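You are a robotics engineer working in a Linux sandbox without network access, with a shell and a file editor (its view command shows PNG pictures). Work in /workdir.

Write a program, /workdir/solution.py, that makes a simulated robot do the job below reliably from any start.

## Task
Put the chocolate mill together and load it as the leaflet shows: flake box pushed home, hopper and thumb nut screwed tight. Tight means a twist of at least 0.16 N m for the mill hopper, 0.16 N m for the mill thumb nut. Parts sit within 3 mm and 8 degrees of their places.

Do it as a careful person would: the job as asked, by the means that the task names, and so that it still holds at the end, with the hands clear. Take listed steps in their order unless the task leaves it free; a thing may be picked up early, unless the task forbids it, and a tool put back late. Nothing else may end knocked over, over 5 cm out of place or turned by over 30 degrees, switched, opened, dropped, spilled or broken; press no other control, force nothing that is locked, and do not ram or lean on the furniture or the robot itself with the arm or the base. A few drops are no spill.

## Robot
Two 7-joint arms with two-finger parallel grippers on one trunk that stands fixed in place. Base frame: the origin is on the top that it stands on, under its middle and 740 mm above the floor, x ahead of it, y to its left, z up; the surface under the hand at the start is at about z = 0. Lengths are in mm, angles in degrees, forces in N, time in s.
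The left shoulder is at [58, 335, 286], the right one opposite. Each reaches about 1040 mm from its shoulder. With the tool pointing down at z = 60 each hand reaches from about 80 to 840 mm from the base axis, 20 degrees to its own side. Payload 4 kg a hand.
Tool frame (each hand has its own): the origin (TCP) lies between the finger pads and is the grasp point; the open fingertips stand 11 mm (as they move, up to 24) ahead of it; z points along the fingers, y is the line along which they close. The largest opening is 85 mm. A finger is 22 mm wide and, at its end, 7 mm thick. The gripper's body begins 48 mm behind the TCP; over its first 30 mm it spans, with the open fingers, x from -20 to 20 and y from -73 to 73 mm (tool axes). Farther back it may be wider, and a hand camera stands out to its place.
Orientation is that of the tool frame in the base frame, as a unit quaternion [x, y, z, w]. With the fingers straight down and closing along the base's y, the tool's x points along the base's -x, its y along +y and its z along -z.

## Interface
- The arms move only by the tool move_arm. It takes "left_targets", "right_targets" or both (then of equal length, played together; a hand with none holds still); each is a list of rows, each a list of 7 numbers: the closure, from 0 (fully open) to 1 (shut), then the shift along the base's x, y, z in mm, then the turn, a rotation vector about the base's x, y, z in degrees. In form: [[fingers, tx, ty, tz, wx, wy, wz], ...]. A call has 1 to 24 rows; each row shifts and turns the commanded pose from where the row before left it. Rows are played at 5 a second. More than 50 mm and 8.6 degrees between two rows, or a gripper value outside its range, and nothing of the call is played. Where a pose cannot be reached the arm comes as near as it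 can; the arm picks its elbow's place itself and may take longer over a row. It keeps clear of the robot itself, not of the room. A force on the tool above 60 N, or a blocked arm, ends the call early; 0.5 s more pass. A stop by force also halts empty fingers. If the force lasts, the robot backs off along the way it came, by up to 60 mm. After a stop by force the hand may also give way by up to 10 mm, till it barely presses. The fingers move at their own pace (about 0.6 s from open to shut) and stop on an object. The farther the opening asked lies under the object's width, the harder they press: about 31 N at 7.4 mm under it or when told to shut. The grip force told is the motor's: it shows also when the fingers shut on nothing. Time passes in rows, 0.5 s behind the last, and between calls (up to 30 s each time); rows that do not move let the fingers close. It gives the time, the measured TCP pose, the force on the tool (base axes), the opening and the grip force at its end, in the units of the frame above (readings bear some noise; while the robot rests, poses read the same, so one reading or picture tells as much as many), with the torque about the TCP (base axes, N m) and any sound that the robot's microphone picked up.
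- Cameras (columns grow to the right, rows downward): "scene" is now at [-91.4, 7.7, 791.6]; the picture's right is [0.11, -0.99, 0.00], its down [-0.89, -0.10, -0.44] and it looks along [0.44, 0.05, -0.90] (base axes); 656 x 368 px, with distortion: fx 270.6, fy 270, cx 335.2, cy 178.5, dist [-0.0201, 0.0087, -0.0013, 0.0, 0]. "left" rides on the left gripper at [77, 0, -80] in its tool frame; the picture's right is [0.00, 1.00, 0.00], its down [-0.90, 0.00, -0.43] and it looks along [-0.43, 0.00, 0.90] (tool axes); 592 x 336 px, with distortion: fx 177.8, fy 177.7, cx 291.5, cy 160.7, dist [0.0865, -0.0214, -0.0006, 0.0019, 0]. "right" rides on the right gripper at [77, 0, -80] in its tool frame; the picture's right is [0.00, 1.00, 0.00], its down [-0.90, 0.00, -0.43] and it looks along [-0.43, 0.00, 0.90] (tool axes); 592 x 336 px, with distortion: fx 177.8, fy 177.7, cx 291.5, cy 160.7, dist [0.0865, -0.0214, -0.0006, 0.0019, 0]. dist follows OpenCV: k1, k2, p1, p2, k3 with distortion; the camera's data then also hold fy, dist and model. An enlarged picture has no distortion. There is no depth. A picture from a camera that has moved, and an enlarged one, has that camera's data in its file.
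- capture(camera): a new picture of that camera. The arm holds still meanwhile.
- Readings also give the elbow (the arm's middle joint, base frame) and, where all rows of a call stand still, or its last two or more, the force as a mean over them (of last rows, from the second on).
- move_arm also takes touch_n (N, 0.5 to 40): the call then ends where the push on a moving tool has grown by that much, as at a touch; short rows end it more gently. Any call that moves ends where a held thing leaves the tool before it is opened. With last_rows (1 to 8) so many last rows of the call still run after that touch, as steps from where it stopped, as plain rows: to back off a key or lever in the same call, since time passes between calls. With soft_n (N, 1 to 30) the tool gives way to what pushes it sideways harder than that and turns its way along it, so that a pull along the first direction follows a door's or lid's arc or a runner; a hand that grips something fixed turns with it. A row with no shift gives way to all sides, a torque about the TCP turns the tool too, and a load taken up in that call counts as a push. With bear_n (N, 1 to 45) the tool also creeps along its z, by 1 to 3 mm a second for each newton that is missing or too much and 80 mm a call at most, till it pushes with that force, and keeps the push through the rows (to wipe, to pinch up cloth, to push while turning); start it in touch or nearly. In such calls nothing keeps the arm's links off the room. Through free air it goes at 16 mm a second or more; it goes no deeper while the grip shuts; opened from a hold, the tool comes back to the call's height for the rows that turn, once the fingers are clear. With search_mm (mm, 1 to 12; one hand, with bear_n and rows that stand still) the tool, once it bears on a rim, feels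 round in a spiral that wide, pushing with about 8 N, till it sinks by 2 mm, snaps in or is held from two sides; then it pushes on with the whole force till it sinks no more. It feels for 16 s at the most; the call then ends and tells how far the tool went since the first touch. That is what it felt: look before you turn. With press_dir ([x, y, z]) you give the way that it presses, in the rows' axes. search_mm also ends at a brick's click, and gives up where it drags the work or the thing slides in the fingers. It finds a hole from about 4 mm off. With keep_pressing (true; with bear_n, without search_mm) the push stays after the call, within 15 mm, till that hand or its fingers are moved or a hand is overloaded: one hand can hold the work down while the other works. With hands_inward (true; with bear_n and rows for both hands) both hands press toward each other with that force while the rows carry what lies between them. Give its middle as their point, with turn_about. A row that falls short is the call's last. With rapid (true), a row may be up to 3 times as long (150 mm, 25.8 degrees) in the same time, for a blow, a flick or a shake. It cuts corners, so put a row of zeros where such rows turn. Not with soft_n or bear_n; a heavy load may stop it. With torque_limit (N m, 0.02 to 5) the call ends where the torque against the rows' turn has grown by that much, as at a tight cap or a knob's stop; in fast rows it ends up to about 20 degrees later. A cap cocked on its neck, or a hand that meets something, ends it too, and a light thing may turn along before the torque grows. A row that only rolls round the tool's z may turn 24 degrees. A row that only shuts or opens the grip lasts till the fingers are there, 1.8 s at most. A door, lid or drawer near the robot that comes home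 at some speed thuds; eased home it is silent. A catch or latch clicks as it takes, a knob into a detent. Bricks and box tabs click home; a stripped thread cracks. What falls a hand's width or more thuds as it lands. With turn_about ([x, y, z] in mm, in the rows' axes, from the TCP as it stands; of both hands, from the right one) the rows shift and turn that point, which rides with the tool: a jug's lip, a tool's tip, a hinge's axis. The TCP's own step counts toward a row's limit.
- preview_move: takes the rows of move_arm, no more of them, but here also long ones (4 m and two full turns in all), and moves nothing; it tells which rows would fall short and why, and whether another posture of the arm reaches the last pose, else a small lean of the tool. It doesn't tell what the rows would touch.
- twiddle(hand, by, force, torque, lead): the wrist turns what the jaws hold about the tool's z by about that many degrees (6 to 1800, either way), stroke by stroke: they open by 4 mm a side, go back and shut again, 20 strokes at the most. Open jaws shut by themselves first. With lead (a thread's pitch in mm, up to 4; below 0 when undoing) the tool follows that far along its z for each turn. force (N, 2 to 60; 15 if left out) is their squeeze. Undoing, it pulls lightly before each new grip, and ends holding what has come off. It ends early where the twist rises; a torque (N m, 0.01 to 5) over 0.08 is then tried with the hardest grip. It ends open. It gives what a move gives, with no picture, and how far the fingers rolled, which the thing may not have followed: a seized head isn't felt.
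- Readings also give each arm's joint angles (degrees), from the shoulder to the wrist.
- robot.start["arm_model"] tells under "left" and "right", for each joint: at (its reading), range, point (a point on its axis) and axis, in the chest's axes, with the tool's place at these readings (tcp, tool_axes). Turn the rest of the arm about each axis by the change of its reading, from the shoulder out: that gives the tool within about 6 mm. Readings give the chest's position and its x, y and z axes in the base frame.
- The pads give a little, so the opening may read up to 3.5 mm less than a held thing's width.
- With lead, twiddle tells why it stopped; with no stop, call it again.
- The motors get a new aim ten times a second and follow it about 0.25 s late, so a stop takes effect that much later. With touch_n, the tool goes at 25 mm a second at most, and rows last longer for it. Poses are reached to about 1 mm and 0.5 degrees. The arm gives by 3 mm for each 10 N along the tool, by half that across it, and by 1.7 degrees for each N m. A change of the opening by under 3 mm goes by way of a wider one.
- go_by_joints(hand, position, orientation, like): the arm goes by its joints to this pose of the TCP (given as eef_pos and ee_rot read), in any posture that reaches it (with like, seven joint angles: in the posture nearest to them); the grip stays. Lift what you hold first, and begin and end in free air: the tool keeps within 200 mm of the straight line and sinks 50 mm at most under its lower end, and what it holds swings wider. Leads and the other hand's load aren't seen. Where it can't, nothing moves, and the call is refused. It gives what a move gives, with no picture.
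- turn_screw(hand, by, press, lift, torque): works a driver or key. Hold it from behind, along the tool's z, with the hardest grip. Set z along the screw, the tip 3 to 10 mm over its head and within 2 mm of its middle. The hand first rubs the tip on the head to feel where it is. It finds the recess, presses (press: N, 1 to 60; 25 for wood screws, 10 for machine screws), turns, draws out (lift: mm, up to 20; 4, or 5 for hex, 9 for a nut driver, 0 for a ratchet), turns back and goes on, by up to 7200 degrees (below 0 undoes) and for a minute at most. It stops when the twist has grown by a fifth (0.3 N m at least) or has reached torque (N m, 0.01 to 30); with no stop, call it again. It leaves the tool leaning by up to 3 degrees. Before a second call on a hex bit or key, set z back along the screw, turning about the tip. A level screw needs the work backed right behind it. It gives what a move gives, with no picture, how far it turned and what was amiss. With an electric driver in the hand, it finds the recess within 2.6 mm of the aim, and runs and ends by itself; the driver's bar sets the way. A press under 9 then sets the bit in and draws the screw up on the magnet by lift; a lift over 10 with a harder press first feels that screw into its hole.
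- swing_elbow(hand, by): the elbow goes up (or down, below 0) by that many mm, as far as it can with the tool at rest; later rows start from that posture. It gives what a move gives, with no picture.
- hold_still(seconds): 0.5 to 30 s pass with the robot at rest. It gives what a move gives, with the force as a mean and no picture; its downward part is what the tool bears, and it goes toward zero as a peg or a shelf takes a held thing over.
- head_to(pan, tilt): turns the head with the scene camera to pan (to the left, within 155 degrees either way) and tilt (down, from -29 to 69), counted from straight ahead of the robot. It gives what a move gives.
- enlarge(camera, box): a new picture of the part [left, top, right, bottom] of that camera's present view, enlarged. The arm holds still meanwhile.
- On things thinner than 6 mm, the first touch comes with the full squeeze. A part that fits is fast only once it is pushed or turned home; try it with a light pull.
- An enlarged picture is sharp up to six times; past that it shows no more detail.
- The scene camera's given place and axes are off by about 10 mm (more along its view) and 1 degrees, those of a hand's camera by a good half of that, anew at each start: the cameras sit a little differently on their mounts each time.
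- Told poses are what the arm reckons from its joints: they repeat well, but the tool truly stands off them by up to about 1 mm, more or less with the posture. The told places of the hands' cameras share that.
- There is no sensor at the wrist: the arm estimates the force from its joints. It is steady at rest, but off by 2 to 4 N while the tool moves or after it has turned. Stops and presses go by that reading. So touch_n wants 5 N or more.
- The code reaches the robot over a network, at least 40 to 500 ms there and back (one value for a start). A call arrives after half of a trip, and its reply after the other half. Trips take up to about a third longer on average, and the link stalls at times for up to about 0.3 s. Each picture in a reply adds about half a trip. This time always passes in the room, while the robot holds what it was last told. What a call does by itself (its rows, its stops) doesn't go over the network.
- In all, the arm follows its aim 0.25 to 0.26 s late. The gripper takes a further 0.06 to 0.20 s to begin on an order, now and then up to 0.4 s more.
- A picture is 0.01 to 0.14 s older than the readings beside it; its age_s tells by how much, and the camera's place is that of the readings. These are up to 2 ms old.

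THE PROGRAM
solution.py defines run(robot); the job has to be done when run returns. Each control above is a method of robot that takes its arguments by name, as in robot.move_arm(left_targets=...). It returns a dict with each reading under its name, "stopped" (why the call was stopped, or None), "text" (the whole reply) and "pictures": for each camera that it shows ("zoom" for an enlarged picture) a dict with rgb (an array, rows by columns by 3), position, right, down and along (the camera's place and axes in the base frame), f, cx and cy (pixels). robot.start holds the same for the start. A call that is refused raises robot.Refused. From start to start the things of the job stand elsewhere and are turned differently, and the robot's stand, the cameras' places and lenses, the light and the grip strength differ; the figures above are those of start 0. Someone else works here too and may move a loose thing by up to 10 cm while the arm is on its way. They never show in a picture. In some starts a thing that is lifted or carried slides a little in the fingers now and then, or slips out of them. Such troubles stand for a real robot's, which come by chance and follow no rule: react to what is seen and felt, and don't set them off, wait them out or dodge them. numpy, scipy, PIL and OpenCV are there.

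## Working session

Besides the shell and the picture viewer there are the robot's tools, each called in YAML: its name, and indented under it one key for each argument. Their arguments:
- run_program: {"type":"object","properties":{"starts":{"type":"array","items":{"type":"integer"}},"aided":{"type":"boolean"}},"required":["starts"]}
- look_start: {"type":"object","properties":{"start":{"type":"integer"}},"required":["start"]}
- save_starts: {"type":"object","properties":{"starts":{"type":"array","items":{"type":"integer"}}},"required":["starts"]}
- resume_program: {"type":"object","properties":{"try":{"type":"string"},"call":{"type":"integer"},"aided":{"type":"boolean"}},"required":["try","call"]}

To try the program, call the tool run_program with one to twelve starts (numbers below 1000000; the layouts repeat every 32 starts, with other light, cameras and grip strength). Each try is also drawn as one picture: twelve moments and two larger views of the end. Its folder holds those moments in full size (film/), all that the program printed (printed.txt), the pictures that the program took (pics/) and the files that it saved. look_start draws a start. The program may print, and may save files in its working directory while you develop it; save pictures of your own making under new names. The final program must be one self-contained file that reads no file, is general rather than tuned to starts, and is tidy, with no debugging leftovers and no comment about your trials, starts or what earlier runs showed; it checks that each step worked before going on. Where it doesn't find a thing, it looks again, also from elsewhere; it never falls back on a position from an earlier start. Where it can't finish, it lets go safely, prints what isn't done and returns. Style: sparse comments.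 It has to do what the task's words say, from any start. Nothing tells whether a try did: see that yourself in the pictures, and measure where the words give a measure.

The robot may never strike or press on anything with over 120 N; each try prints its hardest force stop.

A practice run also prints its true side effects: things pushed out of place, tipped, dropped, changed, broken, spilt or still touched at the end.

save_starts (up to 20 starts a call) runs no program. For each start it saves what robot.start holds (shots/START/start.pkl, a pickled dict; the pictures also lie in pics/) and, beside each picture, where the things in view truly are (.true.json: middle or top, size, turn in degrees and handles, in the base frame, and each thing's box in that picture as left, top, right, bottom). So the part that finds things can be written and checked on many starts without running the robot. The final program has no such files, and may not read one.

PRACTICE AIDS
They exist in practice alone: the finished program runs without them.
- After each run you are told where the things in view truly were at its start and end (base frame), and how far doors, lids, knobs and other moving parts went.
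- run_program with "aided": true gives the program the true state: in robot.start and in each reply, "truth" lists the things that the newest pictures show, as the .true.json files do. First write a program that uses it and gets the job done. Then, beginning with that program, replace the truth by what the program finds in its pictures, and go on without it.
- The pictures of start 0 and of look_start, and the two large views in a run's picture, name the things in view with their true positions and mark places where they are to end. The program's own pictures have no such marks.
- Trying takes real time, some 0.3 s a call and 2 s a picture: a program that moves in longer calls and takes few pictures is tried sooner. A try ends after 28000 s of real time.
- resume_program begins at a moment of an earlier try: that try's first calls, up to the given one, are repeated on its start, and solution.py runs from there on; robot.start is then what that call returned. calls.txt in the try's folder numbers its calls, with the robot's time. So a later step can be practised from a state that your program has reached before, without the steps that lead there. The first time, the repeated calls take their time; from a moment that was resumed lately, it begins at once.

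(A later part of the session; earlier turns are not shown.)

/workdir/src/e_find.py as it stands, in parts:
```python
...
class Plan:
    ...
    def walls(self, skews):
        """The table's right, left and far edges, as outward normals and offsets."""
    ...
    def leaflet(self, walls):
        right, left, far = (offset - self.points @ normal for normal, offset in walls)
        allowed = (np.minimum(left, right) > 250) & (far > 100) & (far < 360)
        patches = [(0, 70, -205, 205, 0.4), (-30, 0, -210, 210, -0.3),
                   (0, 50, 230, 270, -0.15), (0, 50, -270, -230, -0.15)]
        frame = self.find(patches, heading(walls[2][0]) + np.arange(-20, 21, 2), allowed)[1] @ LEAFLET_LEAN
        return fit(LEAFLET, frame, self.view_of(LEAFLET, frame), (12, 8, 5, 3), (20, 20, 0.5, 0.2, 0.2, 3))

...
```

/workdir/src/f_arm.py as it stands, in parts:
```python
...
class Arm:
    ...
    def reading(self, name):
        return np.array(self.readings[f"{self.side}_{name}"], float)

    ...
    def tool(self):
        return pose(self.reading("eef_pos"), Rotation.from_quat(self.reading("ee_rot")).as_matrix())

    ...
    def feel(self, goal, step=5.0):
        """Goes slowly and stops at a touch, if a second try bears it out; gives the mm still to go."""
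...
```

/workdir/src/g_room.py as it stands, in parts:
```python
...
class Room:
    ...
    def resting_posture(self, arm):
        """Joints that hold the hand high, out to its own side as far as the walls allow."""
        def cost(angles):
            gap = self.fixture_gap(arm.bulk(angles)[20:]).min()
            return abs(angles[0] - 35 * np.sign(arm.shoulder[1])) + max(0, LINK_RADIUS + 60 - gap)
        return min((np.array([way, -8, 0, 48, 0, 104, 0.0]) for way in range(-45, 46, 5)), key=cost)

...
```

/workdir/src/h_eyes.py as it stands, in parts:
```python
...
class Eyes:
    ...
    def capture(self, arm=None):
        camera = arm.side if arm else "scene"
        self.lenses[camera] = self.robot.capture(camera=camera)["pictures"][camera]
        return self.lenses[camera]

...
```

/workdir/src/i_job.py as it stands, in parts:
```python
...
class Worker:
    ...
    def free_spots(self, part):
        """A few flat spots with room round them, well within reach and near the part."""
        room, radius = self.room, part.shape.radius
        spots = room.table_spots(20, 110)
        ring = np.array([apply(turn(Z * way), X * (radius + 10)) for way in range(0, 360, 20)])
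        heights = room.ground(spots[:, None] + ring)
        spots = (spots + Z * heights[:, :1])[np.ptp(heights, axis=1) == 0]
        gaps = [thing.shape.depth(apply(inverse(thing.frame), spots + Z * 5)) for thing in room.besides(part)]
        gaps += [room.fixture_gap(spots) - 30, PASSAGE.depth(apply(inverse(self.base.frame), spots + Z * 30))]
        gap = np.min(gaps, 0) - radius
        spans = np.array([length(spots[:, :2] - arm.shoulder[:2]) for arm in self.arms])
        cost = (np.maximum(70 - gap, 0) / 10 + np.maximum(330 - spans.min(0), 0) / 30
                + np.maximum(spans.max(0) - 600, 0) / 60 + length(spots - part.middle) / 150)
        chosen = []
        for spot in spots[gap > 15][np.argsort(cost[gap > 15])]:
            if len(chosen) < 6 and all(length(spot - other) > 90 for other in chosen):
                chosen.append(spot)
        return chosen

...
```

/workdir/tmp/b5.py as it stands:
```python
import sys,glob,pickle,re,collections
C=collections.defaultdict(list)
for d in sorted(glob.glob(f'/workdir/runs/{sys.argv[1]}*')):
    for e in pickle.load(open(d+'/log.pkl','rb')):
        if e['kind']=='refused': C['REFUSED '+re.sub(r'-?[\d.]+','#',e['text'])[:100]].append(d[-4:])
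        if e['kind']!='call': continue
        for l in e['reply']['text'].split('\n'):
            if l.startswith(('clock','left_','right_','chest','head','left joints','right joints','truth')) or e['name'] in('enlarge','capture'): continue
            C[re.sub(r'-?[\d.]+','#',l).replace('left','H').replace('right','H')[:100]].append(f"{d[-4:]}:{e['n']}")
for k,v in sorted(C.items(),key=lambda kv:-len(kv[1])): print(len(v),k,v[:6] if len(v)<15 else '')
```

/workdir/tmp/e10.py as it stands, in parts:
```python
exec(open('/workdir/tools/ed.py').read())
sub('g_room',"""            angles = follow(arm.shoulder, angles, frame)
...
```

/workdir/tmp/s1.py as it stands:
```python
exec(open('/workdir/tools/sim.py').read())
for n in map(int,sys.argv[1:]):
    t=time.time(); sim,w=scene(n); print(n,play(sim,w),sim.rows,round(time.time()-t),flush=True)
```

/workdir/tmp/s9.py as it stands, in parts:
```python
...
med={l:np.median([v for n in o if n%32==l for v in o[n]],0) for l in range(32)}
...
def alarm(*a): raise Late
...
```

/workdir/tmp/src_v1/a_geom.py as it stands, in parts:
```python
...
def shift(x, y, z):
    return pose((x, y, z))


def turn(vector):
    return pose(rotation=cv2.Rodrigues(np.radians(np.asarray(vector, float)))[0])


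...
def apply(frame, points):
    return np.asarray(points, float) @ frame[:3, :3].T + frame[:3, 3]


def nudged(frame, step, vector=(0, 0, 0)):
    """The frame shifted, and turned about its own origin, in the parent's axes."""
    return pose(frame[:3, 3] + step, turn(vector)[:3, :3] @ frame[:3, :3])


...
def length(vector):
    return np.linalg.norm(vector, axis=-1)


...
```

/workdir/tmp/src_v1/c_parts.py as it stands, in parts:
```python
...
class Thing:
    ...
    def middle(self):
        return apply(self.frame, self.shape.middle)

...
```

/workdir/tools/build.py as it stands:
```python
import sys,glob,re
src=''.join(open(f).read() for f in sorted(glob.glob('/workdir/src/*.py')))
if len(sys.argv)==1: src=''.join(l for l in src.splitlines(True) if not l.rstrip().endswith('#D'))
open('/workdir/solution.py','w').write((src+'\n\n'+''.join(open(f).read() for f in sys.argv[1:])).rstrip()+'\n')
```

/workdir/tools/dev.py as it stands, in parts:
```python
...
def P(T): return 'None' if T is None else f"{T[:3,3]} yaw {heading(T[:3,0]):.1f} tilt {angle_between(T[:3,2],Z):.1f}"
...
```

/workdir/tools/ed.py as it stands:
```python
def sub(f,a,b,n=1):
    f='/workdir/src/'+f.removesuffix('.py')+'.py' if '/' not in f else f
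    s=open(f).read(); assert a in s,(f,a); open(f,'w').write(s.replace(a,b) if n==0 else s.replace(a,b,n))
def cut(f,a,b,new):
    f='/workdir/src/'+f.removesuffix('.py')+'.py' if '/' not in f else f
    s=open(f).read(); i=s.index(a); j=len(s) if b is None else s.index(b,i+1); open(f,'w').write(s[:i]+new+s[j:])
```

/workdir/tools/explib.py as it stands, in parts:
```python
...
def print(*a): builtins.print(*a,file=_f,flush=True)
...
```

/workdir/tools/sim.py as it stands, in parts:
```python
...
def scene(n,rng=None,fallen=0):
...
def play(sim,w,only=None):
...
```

```bash
cd /workdir && for r in 036_start2055 034_start31; do grep -B6 "caught on its way in" runs/$r/out.txt | cut -c1-120; done; cat > tmp/probe.py <<'E'
def run(robot):
    rd=dict(robot.start); np.set_printoptions(precision=1,suppress=True)
    side='left' if rd['left_grasp_force']>5 else 'right'
    class A(Arm):
        def __init__(s): s.robot,s.side,s.readings,s.load,s.opening=robot,side,rd,None,0
    arm=A()
    def tr(n):
        r=robot.capture(camera=side); return next((t for t in r['truth'] if n in t['name']),None)
    b=tr('base'); inward=turn(Z*b['yaw'])[:3,1]
    def show(tag):
        r=robot.capture(camera=side); print(tag,arm.tool[:3,3],arm.reading('wrist_force'),[(t['centre'],t['yaw']) for t in r['truth'] if 'base' in t['name'] or 'box' in t['name']])
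    show('start')
    arm.play([np.zeros(6)]*2,bear_n=6,search_mm=3,press_dir=inward.tolist()); print(rd['clock'],rd['stopped'],[l for l in rd['text'].split('\n') if 'first touch' in l]); show('searched')
    print(arm.feel(nudged(arm.tool,inward*15),3)); show('end')
E
python3 tools/build.py tmp/probe.py
```

```text
 119.1    # 83 move l 8  [191.9, -83.3, 77.4] F [-0.2, 0.0, -0.5] Mz -0.08 w 18.10 31.30 J [50, 46, -32, 93, 21, 59, -16
 120.7    # 84 move l 5 {'touch_n': 7} [191.2, -83.9, 53.4] F [1.2, 1.0, 0.2] Mz 0.18 w 18.10 31.80 J [51, 48, -31, 94, 
 122.2    # 85 move l 14 {'touch_n': 7} [192.9, -87.5, 52.3] F [-1.2, -0.6, -0.6] Mz -0.11 w 18.10 31.40 J [51, 49, -31,
 123.5    # 86 move l 13 {'touch_n': 7} [192.7, -87.7, 52.2] F [-0.1, 0.7, 0.5] Mz -0.01 w 18.10 31.80 J [51, 49, -31, 9
 124.2    # 87 move l 1  [191.6, -84.1, 53.7] F [1.7, 1.0, 0.1] Mz 0.05 w 18.10 31.90 J [51, 48, -31, 94, 22, 56, -17] 
 125.4    # 88 move l 3  [191.4, -83.6, 77.2] F [-0.3, -0.9, -1.6] Mz -0.20 w 18.10 31.60 J [50, 46, -32, 93, 20, 60, -1
 125.4 SETBACK flake box it caught on its way in
 115.7    # 71 move l 1  [237.0, -199.0, 51.7] F [2.0, -0.8, 2.6] Mz -0.02 w 56.80 36.00 J [68, 51, -24, 87, 50, 54, 63]
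 116.6    # 72 move l 1  [237.0, -199.1, 51.8] F [1.4, 0.3, 3.2] Mz -0.03 w 56.80 36.70 J [68, 51, -24, 87, 50, 54, 63] 
 118.6    # 73 move l 14 {'touch_n': 7} [248.0, -199.7, 52.4] F [-0.4, -0.5, -0.8] Mz 0.06 w 56.80 36.90 J [67, 51, -24,
 120.0    # 74 move l 11 {'touch_n': 7} [247.8, -200.2, 52.3] F [0.1, 0.8, 1.7] Mz -0.03 w 56.80 36.00 J [67, 51, -24, 8
 121.1    # 75 move l 2  [237.0, -199.5, 52.0] F [1.8, 0.5, 2.1] Mz 0.03 w 56.80 36.20 J [68, 51, -24, 87, 50, 54, 63] 
 122.4    # 76 move l 3  [236.8, -198.6, 75.2] F [0.3, 1.3, -1.1] Mz -0.10 w 56.80 36.30 J [67, 49, -26, 86, 48, 57, 65]
 122.4 SETBACK flake box it caught on its way in
```

resume_program:
  try: "038_start320004"
  call: 97
  aided: true

```text
start 320004: the program ran to its end; ended at 196 s after 8 calls; force stops 0; side effects: mill drawer is still touched; picture: runs/039_start320004/film.png
truly, at the start (base frame, mm): chocolate mill base middle [208.0, 152.0, 77.0], turned -4.0 degrees; mill flake box middle [362.0, 239.0, 23.0], turned 180.0 degrees; grating disc middle [358.0, 528.0, 9.0], turned -147.0 degrees; white chocolate wheel middle [375.0, -266.0, 18.0], turned 7.0 degrees; mill press plate middle [249.0, -223.0, 34.0], turned -78.0 degrees; mill crank middle [130.0, -44.0, 22.0], turned -169.0 degrees; mill hopper middle [384.0, 382.0, 29.0], turned 36.0 degrees; mill thumb nut middle [279.0, -164.0, 16.0], turned 172.0 degrees; chocolate mill leaflet middle [513.0, 96.0, 133.0], turned -88.0 degrees; marble crank board middle [268.0, -194.0, 4.0], turned -96.0 degrees; marble disc board middle [269.0, 368.0, 4.0], turned -91.0 degrees
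truly, at the end (base frame, mm): chocolate mill base middle [209.0, 157.0, 77.0], turned -5.0 degrees; mill flake box middle [200.0, 84.0, 38.0], turned -5.0 degrees; white chocolate wheel middle [375.0, -266.0, 18.0], turned 7.0 degrees; mill press plate middle [249.0, -223.0, 34.0], turned -78.0 degrees; mill crank middle [130.0, -44.0, 22.0], turned -169.0 degrees; mill hopper middle [480.0, 440.0, 24.0], turned -53.0 degrees; mill thumb nut middle [279.0, -164.0, 16.0], turned 172.0 degrees; marble crank board middle [268.0, -194.0, 4.0], turned -96.0 degrees; chocolate mill leaflet middle [513.0, 96.0, 133.0], turned -88.0 degrees; marble disc board middle [269.0, 368.0, 4.0], turned -91.0 degrees
start [202.3  31.7  51.1] [-0.4 -0.1 -0.2] [([208.0, 152.0, 77.0], -4.0), ([202.0, 79.0, 35.0], -5.0)]
190.8 None ['the left tool went since the first touch: [-1.7, 1.4, 1.5]']
searched [200.9  33.1  52.9] [-0.4 -6.  -1.3] [([208.0, 152.0, 77.0], -4.0), ([201.0, 79.0, 38.0], -5.0)]
10.34079338135279
end [200.7  37.8  53.1] [ 0.2 -0.3 -0.5] [([209.0, 157.0, 77.0], -5.0), ([200.0, 84.0, 38.0], -5.0)]
```

```bash
cd /workdir && cat > tmp/s14.py <<'E'
__name__='x'; exec(open('/workdir/tmp/s9.py').read())
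def build2(k):
    rng=np.random.default_rng(k); l=k%32; sim,w=scene(1024+l); room=w.room
    a,lf,_=turn(Z*(med[l][0]+rng.normal(0,.4)))[:3,:3].T
    room.walls=[(n,m+rng.normal(0,7)) for n,m in zip((-lf,lf,a),med[l][1:4])]
    room.walls[1]=lf,max(room.walls[1][1],room.arms[0].shoulder@lf+110)
    room.leaflet[:2,3]=med[l][4:6]
    for arm in w.arms: arm.rest=room.resting_posture(arm)
    todo={w.box,*rng.choice(w.parts[1:],2,replace=False)}
    def cl(arm):
        if arm.load in todo:
            todo.remove(arm.load); p=arm.load
            s=np.sign(apply(arm.held,p.shape.middle)[0]) if p is w.box else rng.choice([-1,1])
            arm.held=shift(0,0,rng.uniform(0,5))@turn(Y*-s*rng.uniform(22,48))@arm.held; p.frame=arm.tool@arm.held; sim.ev.append('SLID')
    w.eyes.check_load=cl
    old=w.put_down
    def pd(arm,pl):
        p=arm.load; old(arm,pl)
        if p.middle[0]<100: sim.ev.append(f'at{p.middle[0]:.0f},{p.middle[1]:.0f}')
    w.put_down=pd
    return sim,w
if sys.argv[1]!='-':
  for k in map(int,sys.argv[1:]):
    t=time.time(); sim,w=build2(k); signal.alarm(150)
    try:
        o=[x for x in play(sim,w) if any(y in x for y in(' at','FAIL','way','holds','RANGE','NOLOOK'))]
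        if o: print(k,k%32,o,sim.rows,round(time.time()-t),flush=True)
    except Late: p=next(p for p in w.parts if not p.fitted); print(k,k%32,'LATE',p.name,P(p.frame),sim.ev[:6],flush=True)
  print('done')
E
(OMP_NUM_THREADS=1 timeout 570 python3 -u tmp/s14.py $(seq 0 15) > tmp/o3.txt 2>&1 &  OMP_NUM_THREADS=1 timeout 570 python3 -u tmp/s14.py $(seq 16 31) > tmp/o4.txt 2>&1; wait); cat tmp/o3.txt tmp/o4.txt
```

```text
0 0 ['box0: SLID, lace it as it holds it, stage', 'disc0: SLID, lace it as it holds it, stage', 'crank0: SLID, lace it as it holds it, stage'] 1134 14
1 1 ['box0: SLID, lace it as it holds it, stage', 'hopper0: SLID, lace it as it holds it, stage', 'nut0: SLID, lace it as it holds it, stage'] 1139 19
2 2 ['hopper0: SLID, lace it as it holds it, stage', 'plate0: SLID, lace it as it holds it, stage10'] 791 9
3 3 ['disc0: SLID, lace it as it holds it, stage', 'nut0: SLID, lace it as it holds it, stage, 23s'] 827 30
4 4 ['wheel0: SLID, lace it as it holds it, stage', 'plate0: SLID, lace it as it holds it, stage'] 1069 37
5 5 ['box0: SLID, lace it as it holds it, stage', 'disc0: SLID, lace it as it holds it, stage', 'crank0: SLID, lace it as it holds it, stage'] 1068 13
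6 6 ['wheel0: SLID, lace it as it holds it, stage'] 869 12
8 8 ['plate0: SLID, lace it as it holds it, stage', 'nut0: SLID, lace it as it holds it, stage'] 1086 24
9 9 ['box0: SLID, lace it as it holds it, stage'] 1108 43
10 10 ['box0: SLID, lace it as it holds it, stage', 'plate0: SLID, lace it as it holds it, stage'] 1135 25
11 11 ['disc0: SLID, lace it as it holds it, stage', 'wheel0: SLID, lace it as it holds it, stage'] 920 8
12 12 ['wheel0: SLID, lace it as it holds it, stage', 'nut0: SLID, lace it as it holds it, stage'] 912 8
13 13 ['disc0: SLID, lace it as it holds it, stage', 'nut0: SLID, lace it as it holds it, stage'] 912 11
14 14 ['box0: SLID, lace it as it holds it, stage', 'hopper0: SLID, lace it as it holds it, stage'] 1164 18
15 15 ['box0: SLID, lace it as it holds it, stage', 'crank0: SLID, lace it as it holds it, stage', 'nut0: SLID, lace it as it holds it, stage'] 1143 15
done
16 16 ['box0: SLID, lace it as it holds it, stage', 'disc0: arm finds no clear way, SLID, lace it as it holds it, stage', 'plate0: SLID, lace it as it holds it, stage'] 1091 23
17 17 ['box0: SLID, lace it as it holds it, stage', 'disc0: SLID, lace it as it holds it, stage', 'hopper0: SLID, lace it as it holds it, stage'] 1038 21
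18 18 ['box0: SLID, lace it as it holds it, stage', 'crank0: SLID, lace it as it holds it, stage', 'nut0: SLID, lace it as it holds it, stage'] 1113 12
19 19 ['box0: SLID, lace it as it holds it, stage', 'hopper0: SLID, lace it as it holds it, stage', 'wheel0: SLID, lace it as it holds it, stage'] 1072 10
20 20 ['box0: SLID, lace it as it holds it, stage', 'wheel0: SLID, lace it as it holds it, stage'] 920 11
21 21 ['plate0: SLID, lace it as it holds it, stage'] 867 18
22 22 ['disc0: SLID, lace it as it holds it, stage', 'wheel0: SLID, lace it as it holds it, stage'] 1016 11
23 23 ['box0: SLID, lace it as it holds it, stage', 'disc0: SLID, lace it as it holds it, stage'] 1077 17
24 24 ['box0: SLID, lace it as it holds it, stage', 'wheel0: SLID, lace it as it holds it, stage', 'plate0: SLID, lace it as it holds it, stage, 20s'] 928 32
25 25 ['disc0: SLID, lace it as it holds it, stage, 22s', 'nut0: SLID, lace it as it holds it, stage'] 1024 33
27 27 ['box0: SLID, lace it as it holds it, stage', 'wheel0: SLID, lace it as it holds it, stage', 'nut0: SLID, lace it as it holds it, stage'] 925 9
28 28 ['disc0: SLID, lace it as it holds it, stage', 'nut0: SLID, lace it as it holds it, stage'] 856 8
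29 29 ['box0: SLID, lace it as it holds it, stage', 'disc0: SLID, lace it as it holds it, stage', 'wheel0: SLID, lace it as it holds it, stage'] 1153 14
30 30 ['hopper0: SLID, lace it as it holds it, stage'] 1060 15
31 31 ['box0: SLID, lace it as it holds it', 'hopper0: SLID, lace it as it holds it, stage', 'crank0: SLID, lace it as it holds it, stage'] 1229 18
done
```

```bash
cd /workdir && cat > tmp/e11.py <<'E'
exec(open('/workdir/tools/ed.py').read())
sub('i_job',"""                + np.maximum(spans.max(0) - 600, 0) / 60 + length(spots - part.middle) / 150)
""","""                + np.maximum(spans.max(0) - 600, 0) / 60 + np.maximum(140 - spots[:, 0], 0) / 15
                + length(spots - part.middle) / 150)
""")
sub('i_job','A few flat spots with room round them, well within reach and near the part.','A few flat spots with room round them: ahead of the trunk, well within reach and near the part.')
E
python3 tmp/e11.py; sed -i "s/if any(y in x for y in(' at','FAIL','way','holds','RANGE','NOLOOK'))/if x.count('holds')>1 or any(y in x for y in(' at','FAIL','way','itx','RANGE','NOLOOK'))/" tmp/s14.py; (OMP_NUM_THREADS=1 timeout 575 python3 -u tmp/s14.py $(seq 32 63) > tmp/o3.txt 2>&1 &  OMP_NUM_THREADS=1 timeout 575 python3 -u tmp/s14.py $(seq 64 95) > tmp/o4.txt 2>&1; wait); cat tmp/o3.txt tmp/o4.txt
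```

```text
48 16 ['disc0: arm finds no clear way'] 973 20
done
80 16 ['disc0: arm finds no clear way'] 1104 21
done
```

```bash
cd /workdir && (OMP_NUM_THREADS=1 timeout 570 python3 -u tmp/s1.py $(seq 1024 1055) > tmp/o3.txt 2>&1 &  OMP_NUM_THREADS=1 timeout 570 python3 -u tmp/s9.py $(seq 128 159) > tmp/o4.txt 2>&1; wait); diff <(cat tmp/o1.txt tmp/o2.txt | sed 's/ [0-9]* [0-9]*$//') <(cat tmp/o3.txt | sed 's/ [0-9]* [0-9]*$//'); grep -v "\[\]\|\['made room'\]" tmp/o4.txt; wc -l tmp/o4.txt
```

```text
130 2 ['plate0: arm finds no clear wayx4, stage, 60s'] 849 70
132 4 ['disc0: stage, 18s'] 833 24
133 5 ['box0: arm finds no clear way, 21s'] 751 29
140 12 ['wheel0: stage, 22s'] 780 28
142 14 ['box0: lace it as it holds itx2, stage'] 962 22
144 16 ['disc0: arm finds no clear way, stage, 41s'] 820 49
32 tmp/o4.txt
```

```bash
cd /workdir && python3 tools/build.py tools/dev.py; python3 -m py_compile solution.py; df -h /workdir | tail -1; du -sh runs
```

```text
/dev/vda        252G   17G   65G  21% /
14G	runs
```

run_program:
  starts: [320014,320015,320017,320019,320020,320021,320022,320023,320027,320028,320029,320031]
  aided: true

```text
start 320014: the program ran to its end; ended at 924 s after 401 calls; force stops 0; side effects: none; picture: runs/040_start320014/film.png
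truly, at the start (base frame, mm): chocolate mill base middle [257.0, -109.0, 77.0], turned -15.0 degrees; mill flake box middle [354.0, 278.0, 26.0], turned -90.0 degrees; grating disc middle [413.0, -86.0, 9.0], turned 132.0 degrees; white chocolate wheel middle [422.0, -400.0, 13.0], turned 59.0 degrees; mill press plate middle [255.0, -387.0, 34.0], turned 149.0 degrees; mill crank middle [291.0, -209.0, 13.0], turned -7.0 degrees; mill hopper middle [473.0, 153.0, 32.0], turned -104.0 degrees; mill thumb nut middle [462.0, -307.0, 8.0], turned 135.0 degrees; chocolate mill leaflet middle [624.0, -177.0, 133.0], turned -90.0 degrees; marble crank board middle [258.0, -342.0, 4.0], turned -100.0 degrees; marble disc board middle [397.0, 197.0, 4.0], turned -93.0 degrees
truly, at the end (base frame, mm): chocolate mill base middle [257.0, -109.0, 77.0], turned -15.0 degrees; mill flake box middle [258.0, -100.0, 34.0], turned -15.0 degrees; grating disc middle [262.0, -87.0, 71.0], turned 157.0 degrees; white chocolate wheel middle [263.0, -87.0, 77.0], turned 114.0 degrees; mill press plate middle [262.0, -86.0, 116.0], turned -105.0 degrees; mill crank middle [292.0, -95.0, 151.0], turned -17.0 degrees; mill hopper middle [263.0, -87.0, 88.0], turned -135.0 degrees; mill thumb nut middle [263.0, -87.0, 151.0], turned 135.0 degrees
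crank: it lies otherwise than it seemed
crank: it lies otherwise than it seemed
crank: it lies otherwise than it seemed
The mill is assembled and loaded.
real 1304 cpu 79 began 10:07:25

start 320015: the program ran to its end; ended at 747 s after 309 calls; force stops 0; side effects: none; picture: runs/040_start320015/film.png
truly, at the start (base frame, mm): chocolate mill base middle [288.0, -116.0, 77.0], turned 1.0 degrees; mill flake box middle [199.0, 131.0, 26.0], turned -137.0 degrees; grating disc middle [173.0, 302.0, 17.0], turned -54.0 degrees; white chocolate wheel middle [175.0, -26.0, 13.0], turned 33.0 degrees; mill press plate middle [262.0, -325.0, 34.0], turned 118.0 degrees; mill crank middle [435.0, -443.0, 30.0], turned 27.0 degrees; mill hopper middle [464.0, 310.0, 24.0], turned -177.0 degrees; mill thumb nut middle [393.0, 13.0, 8.0], turned -178.0 degrees; chocolate mill leaflet middle [573.0, -70.0, 133.0], turned -89.0 degrees; marble disc board middle [240.0, 211.0, 4.0], turned -96.0 degrees; marble crank board middle [354.0, -359.0, 4.0], turned -88.0 degrees
truly, at the end (base frame, mm): chocolate mill base middle [288.0, -117.0, 77.0], turned 1.0 degrees; mill flake box middle [289.0, -108.0, 34.0], turned 0.0 degrees; grating disc middle [288.0, -94.0, 71.0], turned -37.0 degrees; white chocolate wheel middle [289.0, -94.0, 77.0], turned 37.0 degrees; mill press plate middle [288.0, -94.0, 116.0], turned 91.0 degrees; mill crank middle [318.0, -94.0, 151.0], turned 0.0 degrees; mill hopper middle [288.0, -94.0, 88.0], turned 129.0 degrees; mill thumb nut middle [288.0, -94.0, 151.0], turned 169.0 degrees
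chocolate wheel: it slipped out of the fingers
chocolate wheel: it slipped out of the fingers
The mill is assembled and loaded.
real 1070 cpu 51 began 10:07:53

start 320017: the program ran to its end; ended at 714 s after 305 calls; force stops 0; side effects: none; picture: runs/040_start320017/film.png
truly, at the start (base frame, mm): chocolate mill base middle [325.0, -70.0, 77.0], turned -92.0 degrees; mill flake box middle [293.0, -211.0, 18.0], turned -78.0 degrees; grating disc middle [259.0, 287.0, 9.0], turned 95.0 degrees; white chocolate wheel middle [401.0, -207.0, 13.0], turned 22.0 degrees; mill press plate middle [399.0, -354.0, 34.0], turned 58.0 degrees; mill crank middle [491.0, -505.0, 22.0], turned 58.0 degrees; mill hopper middle [147.0, -18.0, 24.0], turned -145.0 degrees; mill thumb nut middle [246.0, -569.0, 8.0], turned -56.0 degrees; chocolate mill leaflet middle [577.0, -174.0, 133.0], turned -90.0 degrees; marble disc board middle [318.0, 121.0, 4.0], turned -90.0 degrees; marble crank board middle [317.0, -414.0, 4.0], turned -90.0 degrees
truly, at the end (base frame, mm): chocolate mill base middle [325.0, -71.0, 77.0], turned -92.0 degrees; mill flake box middle [333.0, -70.0, 34.0], turned -92.0 degrees; grating disc middle [347.0, -71.0, 71.0], turned 94.0 degrees; white chocolate wheel middle [347.0, -70.0, 77.0], turned 45.0 degrees; mill press plate middle [348.0, -71.0, 116.0], turned 88.0 degrees; mill crank middle [346.0, -101.0, 151.0], turned -93.0 degrees; mill hopper middle [347.0, -71.0, 88.0], turned 178.0 degrees; mill thumb nut middle [347.0, -71.0, 151.0], turned 50.0 degrees
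grating disc: it slipped out of the fingers
The mill is assembled and loaded.
real 1069 cpu 67 began 10:07:58

start 320019: the program ran to its end; ended at 681 s after 319 calls; force stops 0; side effects: none; picture: runs/040_start320019/film.png
truly, at the start (base frame, mm): chocolate mill base middle [290.0, -85.0, 77.0], turned -133.0 degrees; mill flake box middle [453.0, 200.0, 26.0], turned -6.0 degrees; grating disc middle [260.0, 71.0, 9.0], turned -148.0 degrees; white chocolate wheel middle [430.0, -353.0, 17.0], turned 76.0 degrees; mill press plate middle [315.0, -384.0, 34.0], turned 85.0 degrees; mill crank middle [226.0, -264.0, 29.0], turned 129.0 degrees; mill hopper middle [409.0, 401.0, 24.0], turned -167.0 degrees; mill thumb nut middle [301.0, -301.0, 16.0], turned 49.0 degrees; chocolate mill leaflet middle [599.0, 33.0, 133.0], turned -90.0 degrees; marble disc board middle [368.0, 221.0, 4.0], turned -90.0 degrees; marble crank board middle [308.0, -350.0, 4.0], turned -107.0 degrees
truly, at the end (base frame, mm): chocolate mill base middle [290.0, -85.0, 77.0], turned -133.0 degrees; mill flake box middle [296.0, -90.0, 34.0], turned -133.0 degrees; grating disc middle [307.0, -100.0, 71.0], turned -171.0 degrees; white chocolate wheel middle [307.0, -100.0, 77.0], turned 139.0 degrees; mill press plate middle [307.0, -100.0, 116.0], turned 136.0 degrees; mill crank middle [285.0, -121.0, 151.0], turned -135.0 degrees; mill hopper middle [306.0, -100.0, 88.0], turned 150.0 degrees; mill thumb nut middle [306.0, -100.0, 151.0], turned 64.0 degrees
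hopper: it slipped out of the fingers
hopper: it is no longer where it was
thumb nut: it lies otherwise than it seemed
The mill is assembled and loaded.
real 1052 cpu 50 began 10:07:57

start 320020: the program ran to its end; ended at 776 s after 287 calls; force stops 0; side effects: none; picture: runs/040_start320020/film.png
truly, at the start (base frame, mm): chocolate mill base middle [274.0, -58.0, 77.0], turned 89.0 degrees; mill flake box middle [434.0, 236.0, 26.0], turned -168.0 degrees; grating disc middle [445.0, -14.0, 9.0], turned 132.0 degrees; white chocolate wheel middle [232.0, 67.0, 13.0], turned -76.0 degrees; mill press plate middle [309.0, -265.0, 34.0], turned -120.0 degrees; mill crank middle [397.0, -423.0, 30.0], turned -69.0 degrees; mill hopper middle [233.0, 370.0, 24.0], turned -125.0 degrees; mill thumb nut middle [225.0, -179.0, 8.0], turned -115.0 degrees; chocolate mill leaflet middle [618.0, -53.0, 133.0], turned -94.0 degrees; marble crank board middle [361.0, -344.0, 4.0], turned -105.0 degrees; marble disc board middle [368.0, 221.0, 4.0], turned -90.0 degrees
truly, at the end (base frame, mm): chocolate mill base middle [274.0, -58.0, 77.0], turned 89.0 degrees; mill flake box middle [265.0, -58.0, 34.0], turned 89.0 degrees; grating disc middle [251.0, -58.0, 71.0], turned 146.0 degrees; mill press plate middle [251.0, -58.0, 116.0], turned -2.0 degrees; mill crank middle [252.0, -28.0, 151.0], turned 87.0 degrees; mill hopper middle [251.0, -57.0, 88.0], turned -36.0 degrees; mill thumb nut middle [251.0, -57.0, 151.0], turned -101.0 degrees
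crank: it slipped out of the fingers
The mill is assembled and loaded.
real 1096 cpu 60 began 10:07:25

start 320021: the program ran to its end; ended at 834 s after 364 calls; force stops 0; side effects: none; picture: runs/040_start320021/film.png
truly, at the start (base frame, mm): chocolate mill base middle [247.0, -83.0, 77.0], turned 88.0 degrees; mill flake box middle [442.0, -29.0, 18.0], turned 156.0 degrees; grating disc middle [587.0, 241.0, 9.0], turned -90.0 degrees; white chocolate wheel middle [398.0, -134.0, 13.0], turned 142.0 degrees; mill press plate middle [271.0, -335.0, 34.0], turned 10.0 degrees; mill crank middle [381.0, -524.0, 22.0], turned 67.0 degrees; mill hopper middle [292.0, 395.0, 24.0], turned 48.0 degrees; mill thumb nut middle [462.0, -248.0, 12.0], turned -23.0 degrees; chocolate mill leaflet middle [617.0, -96.0, 133.0], turned -87.0 degrees; marble disc board middle [368.0, 221.0, 4.0], turned -90.0 degrees; marble crank board middle [356.0, -299.0, 4.0], turned -87.0 degrees
truly, at the end (base frame, mm): chocolate mill base middle [247.0, -83.0, 77.0], turned 88.0 degrees; mill flake box middle [239.0, -82.0, 34.0], turned 88.0 degrees; grating disc middle [225.0, -83.0, 71.0], turned -128.0 degrees; white chocolate wheel middle [225.0, -83.0, 77.0], turned 161.0 degrees; mill press plate middle [224.0, -83.0, 116.0], turned -1.0 degrees; mill crank middle [225.0, -53.0, 151.0], turned 88.0 degrees; mill hopper middle [225.0, -83.0, 88.0], turned -27.0 degrees; mill thumb nut middle [225.0, -83.0, 151.0], turned -53.0 degrees
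hopper: it is no longer where it was
crank: it slipped out of the fingers
The mill is assembled and loaded.
real 1258 cpu 67 began 10:06:57

start 320022: the program ran to its end; ended at 706 s after 315 calls; force stops 0; side effects: none; picture: runs/040_start320022/film.png
truly, at the start (base frame, mm): chocolate mill base middle [216.0, -3.0, 77.0], turned 58.0 degrees; mill flake box middle [292.0, 461.0, 18.0], turned -109.0 degrees; grating disc middle [435.0, 124.0, 9.0], turned -2.0 degrees; white chocolate wheel middle [457.0, -135.0, 18.0], turned 137.0 degrees; mill press plate middle [332.0, -359.0, 34.0], turned 47.0 degrees; mill crank middle [171.0, -264.0, 22.0], turned -88.0 degrees; mill hopper middle [309.0, 157.0, 29.0], turned 96.0 degrees; mill thumb nut middle [357.0, -21.0, 8.0], turned 149.0 degrees; chocolate mill leaflet middle [616.0, 65.0, 133.0], turned -87.0 degrees; marble disc board middle [366.0, 290.0, 4.0], turned -75.0 degrees; marble crank board middle [360.0, -257.0, 4.0], turned -82.0 degrees
truly, at the end (base frame, mm): chocolate mill base middle [216.0, -3.0, 77.0], turned 58.0 degrees; mill flake box middle [209.0, 2.0, 34.0], turned 58.0 degrees; white chocolate wheel middle [197.0, 8.0, 77.0], turned 142.0 degrees; mill press plate middle [196.0, 9.0, 116.0], turned 147.0 degrees; mill crank middle [213.0, 35.0, 151.0], turned 56.0 degrees; mill hopper middle [197.0, 9.0, 88.0], turned 93.0 degrees; mill thumb nut middle [197.0, 9.0, 151.0], turned -130.0 degrees
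grating disc: it is no longer where it was
The mill is assembled and loaded.
real 1126 cpu 52 began 10:06:58

start 320023: the program ran to its end; ended at 768 s after 333 calls; force stops 0; side effects: none; picture: runs/040_start320023/film.png
truly, at the start (base frame, mm): chocolate mill base middle [340.0, -52.0, 77.0], turned 82.0 degrees; mill flake box middle [274.0, 278.0, 26.0], turned -142.0 degrees; grating disc middle [180.0, 82.0, 9.0], turned 180.0 degrees; white chocolate wheel middle [170.0, -102.0, 13.0], turned -140.0 degrees; mill press plate middle [204.0, -424.0, 29.0], turned -79.0 degrees; mill crank middle [315.0, -471.0, 24.0], turned -153.0 degrees; mill hopper middle [391.0, 264.0, 32.0], turned 0.0 degrees; mill thumb nut middle [191.0, -182.0, 8.0], turned -1.0 degrees; chocolate mill leaflet middle [555.0, -117.0, 133.0], turned -88.0 degrees; marble crank board middle [312.0, -344.0, 4.0], turned -78.0 degrees; marble disc board middle [294.0, 239.0, 4.0], turned -95.0 degrees
truly, at the end (base frame, mm): chocolate mill base middle [298.0, -46.0, 77.0], turned 82.0 degrees; mill flake box middle [289.0, -45.0, 34.0], turned 83.0 degrees; grating disc middle [275.0, -43.0, 71.0], turned 134.0 degrees; mill press plate middle [275.0, -43.0, 116.0], turned -98.0 degrees; mill crank middle [280.0, -14.0, 151.0], turned 80.0 degrees; mill hopper middle [275.0, -43.0, 88.0], turned -38.0 degrees; mill thumb nut middle [275.0, -43.0, 151.0], turned 1.0 degrees
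grating disc: the fingers missed it
grating disc: it lies otherwise than it seemed
crank: it slipped out of the fingers
The mill is assembled and loaded.
real 1177 cpu 66 began 10:06:57

start 320027: the program ran to its end; ended at 775 s after 293 calls; force stops 0; side effects: none; picture: runs/040_start320027/film.png
truly, at the start (base frame, mm): chocolate mill base middle [392.0, 244.0, 77.0], turned -99.0 degrees; mill flake box middle [273.0, 427.0, 26.0], turned -175.0 degrees; grating disc middle [193.0, 229.0, 9.0], turned 161.0 degrees; white chocolate wheel middle [423.0, 31.0, 21.0], turned -8.0 degrees; mill press plate middle [323.0, -42.0, 34.0], turned -116.0 degrees; mill crank middle [172.0, -107.0, 22.0], turned 10.0 degrees; mill hopper middle [551.0, 462.0, 24.0], turned 138.0 degrees; mill thumb nut middle [486.0, -68.0, 13.0], turned 40.0 degrees; marble crank board middle [379.0, -74.0, 4.0], turned -84.0 degrees; chocolate mill leaflet middle [626.0, 108.0, 133.0], turned -89.0 degrees; marble disc board middle [343.0, 453.0, 4.0], turned -95.0 degrees
truly, at the end (base frame, mm): chocolate mill base middle [392.0, 244.0, 77.0], turned -99.0 degrees; mill flake box middle [400.0, 241.0, 34.0], turned -99.0 degrees; grating disc middle [414.0, 240.0, 71.0], turned 149.0 degrees; white chocolate wheel middle [415.0, 240.0, 77.0], turned 26.0 degrees; mill press plate middle [415.0, 241.0, 116.0], turned -99.0 degrees; mill crank middle [409.0, 211.0, 151.0], turned -101.0 degrees; mill hopper middle [414.0, 240.0, 88.0], turned 113.0 degrees; mill thumb nut middle [414.0, 240.0, 151.0], turned 134.0 degrees
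truly, parts that move: kettle lid turns from 0 (shut) to 82 (open) degrees: -0 at the start, -0 to -0 on the way, -0 at the end
The mill is assembled and loaded.
real 1113 cpu 48 began 10:07:26

start 320028: the program ran to its end; ended at 684 s after 272 calls; force stops 0; side effects: none; picture: runs/040_start320028/film.png
truly, at the start (base frame, mm): chocolate mill base middle [263.0, -132.0, 77.0], turned 111.0 degrees; mill flake box middle [199.0, 150.0, 26.0], turned -50.0 degrees; grating disc middle [144.0, 224.0, 17.0], turned -75.0 degrees; white chocolate wheel middle [418.0, -529.0, 13.0], turned -77.0 degrees; mill press plate middle [509.0, -420.0, 30.0], turned -55.0 degrees; mill crank middle [467.0, -134.0, 22.0], turned -46.0 degrees; mill hopper middle [417.0, -5.0, 24.0], turned -67.0 degrees; mill thumb nut middle [351.0, -369.0, 16.0], turned -89.0 degrees; marble crank board middle [389.0, -361.0, 4.0], turned -86.0 degrees; chocolate mill leaflet middle [627.0, -124.0, 133.0], turned -90.0 degrees; marble disc board middle [258.0, 203.0, 4.0], turned -60.0 degrees
truly, at the end (base frame, mm): chocolate mill base middle [263.0, -132.0, 77.0], turned 111.0 degrees; mill flake box middle [254.0, -135.0, 34.0], turned 111.0 degrees; grating disc middle [242.0, -140.0, 71.0], turned -84.0 degrees; white chocolate wheel middle [241.0, -141.0, 77.0], turned 7.0 degrees; mill press plate middle [242.0, -141.0, 116.0], turned 20.0 degrees; mill crank middle [232.0, -112.0, 151.0], turned 109.0 degrees; mill hopper middle [242.0, -140.0, 88.0], turned -60.0 degrees; mill thumb nut middle [242.0, -140.0, 151.0], turned -34.0 degrees
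The mill is assembled and loaded.
real 1117 cpu 55 began 10:07:27

start 320029: the program ran to its end; ended at 801 s after 366 calls; force stops 0; side effects: none; picture: runs/040_start320029/film.png
truly, at the start (base frame, mm): chocolate mill base middle [385.0, 174.0, 77.0], turned -96.0 degrees; mill flake box middle [396.0, 371.0, 26.0], turned 91.0 degrees; grating disc middle [174.0, 200.0, 9.0], turned 100.0 degrees; white chocolate wheel middle [223.0, -216.0, 13.0], turned 49.0 degrees; mill press plate middle [182.0, 43.0, 30.0], turned -107.0 degrees; mill crank middle [414.0, -143.0, 13.0], turned -110.0 degrees; mill hopper middle [272.0, 435.0, 32.0], turned -140.0 degrees; mill thumb nut middle [262.0, -123.0, 16.0], turned -149.0 degrees; marble disc board middle [292.0, 425.0, 4.0], turned -83.0 degrees; marble crank board middle [283.0, -67.0, 4.0], turned -100.0 degrees; chocolate mill leaflet middle [626.0, 220.0, 133.0], turned -92.0 degrees
truly, at the end (base frame, mm): chocolate mill base middle [385.0, 174.0, 77.0], turned -96.0 degrees; mill flake box middle [393.0, 173.0, 34.0], turned -96.0 degrees; grating disc middle [407.0, 172.0, 71.0], turned 76.0 degrees; mill press plate middle [408.0, 173.0, 116.0], turned -96.0 degrees; mill crank middle [404.0, 143.0, 151.0], turned -97.0 degrees; mill hopper middle [407.0, 172.0, 88.0], turned 144.0 degrees; mill thumb nut middle [407.0, 172.0, 151.0], turned -149.0 degrees
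press plate: it slipped out of the fingers
The mill is assembled and loaded.
real 1215 cpu 71 began 10:06:58

start 320031: the program ran to its end; ended at 771 s after 324 calls; force stops 0; side effects: none; picture: runs/040_start320031/film.png
truly, at the start (base frame, mm): chocolate mill base middle [332.0, -200.0, 77.0], turned -90.0 degrees; mill flake box middle [159.0, 167.0, 24.0], turned 52.0 degrees; grating disc middle [388.0, -28.0, 9.0], turned 162.0 degrees; white chocolate wheel middle [222.0, -417.0, 21.0], turned -132.0 degrees; mill press plate middle [164.0, -247.0, 26.0], turned -174.0 degrees; mill crank middle [267.0, -44.0, 22.0], turned 180.0 degrees; mill hopper middle [167.0, -148.0, 24.0], turned 20.0 degrees; chocolate mill leaflet middle [580.0, -184.0, 133.0], turned -89.0 degrees; marble crank board middle [306.0, -400.0, 4.0], turned -88.0 degrees
truly, at the end (base frame, mm): chocolate mill base middle [332.0, -200.0, 77.0], turned -90.0 degrees; mill flake box middle [341.0, -201.0, 34.0], turned -90.0 degrees; grating disc middle [355.0, -200.0, 71.0], turned 142.0 degrees; white chocolate wheel middle [355.0, -198.0, 77.0], turned -94.0 degrees; mill press plate middle [355.0, -199.0, 116.0], turned -91.0 degrees; mill crank middle [354.0, -229.0, 151.0], turned -93.0 degrees; mill hopper middle [355.0, -200.0, 88.0], turned 38.0 degrees; mill thumb nut middle [355.0, -200.0, 151.0], turned -127.0 degrees
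The mill is assembled and loaded.
real 1148 cpu 62 began 10:07:57
```

```bash
cd /workdir && python3 tmp/b5.py 040; grep -c "BUG" runs/040*/out.txt | grep -v ":0"; python3 tools/build.py; cp solution.py tmp/final_v2.py; grep -n "#D\|note(\|keep(\|truth\|_tb\|open(" solution.py; awk 'length>120' solution.py | wc -l; wc -l solution.py; python3 -m pyflakes solution.py 2>&1 | head; sed -n 1,30p solution.py; grep -n "#" solution.py | grep -v "# -----"
```

```text
76 stopped in row # (H hand): the force on the tool changed by as much as was asked; the commanded pose 
48 fingers rolled: # 
48 strokes: # 
24 stopped: the twist at the wrist rose to the torque asked for 
6 stopped in row # (H hand): the held thing H the tool; the commanded pose is now the measured one ['0015:166', '0015:178', '0017:91', '0019:111', '0020:208', '0029:235']
3 the H tool went since the first touch: [#, #, #] ['0015:225', '0021:221', '0031:261']
3 stopped in row # (H hand): it sank and bears again, or is held from two sides; the commanded pose is ['0015:225', '0021:221', '0031:261']
1 REFUSED it found no way there; nothing moved ['0020']
1 stopped (H hand): the held thing H the tool; the commanded pose is now the measured one ['0023:270']
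1 heard: thud ['0029:235']
0
2135 solution.py
python3.13: No module named pyflakes
"""Puts the chocolate mill together in the leaflet's order.

Parts are found by matching their edges in the pictures. Lengths are in mm and
angles in degrees; a pose is a 4 x 4 matrix.
"""
import collections
import contextlib
import copy
import functools
import itertools

import cv2
import numpy as np
from scipy import ndimage
from scipy.optimize import least_squares
from scipy.spatial.distance import cdist
from scipy.spatial.transform import Rotation

X, Y, Z = np.eye(3)


# ---------------------------------------------------------------- geometry

def pose(position=(0, 0, 0), rotation=None):
    result = np.eye(4)
    result[:3, 3] = position
    if rotation is not None:
        result[:3, :3] = rotation
    return result

220:# Heights and depths in the base's own frame: z is the spindle, the drawer opens to -y.
424:# The range of each paint's tones, counted from those of the table's wood.
715:            # Of two poses that fit equally well, the one that explains more edges has more merit.
772:    clue = clue + np.linspace(0, 1e-3, clue.size).reshape(clue.shape)  # breaks ties
1050:LINK_ROOM = np.interp(range(28), (0, 6, 9, 14), (70, 92, 92, 70))  # along the arm; the elbow is thickest
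1201:            stray = 2 * max(0, np.abs(angles - before).max() - 12)  # of the elbow, where the joints turn fast
1272:# Grades of a sighting, and the share of a thing's edges that is too little to go by.
1343:        # A camera that sits askew may put the left wall nearer than the shoulder leaves room for.
1434:        # Bare metal may mirror the table, so its edges are enough if it lies as it did.
1525:        # The arm and grip now in use, and the blame that each has earned with the present part.
1828:# Twists in N m: where running a thread down ends, what counts as tight, and what tightening aims for.
2009:        # The crank droops on its square till the nut holds it down.
2021:            # Higher up the spindle its edges may line up with the rims of other parts, so its paint has to show too.
```

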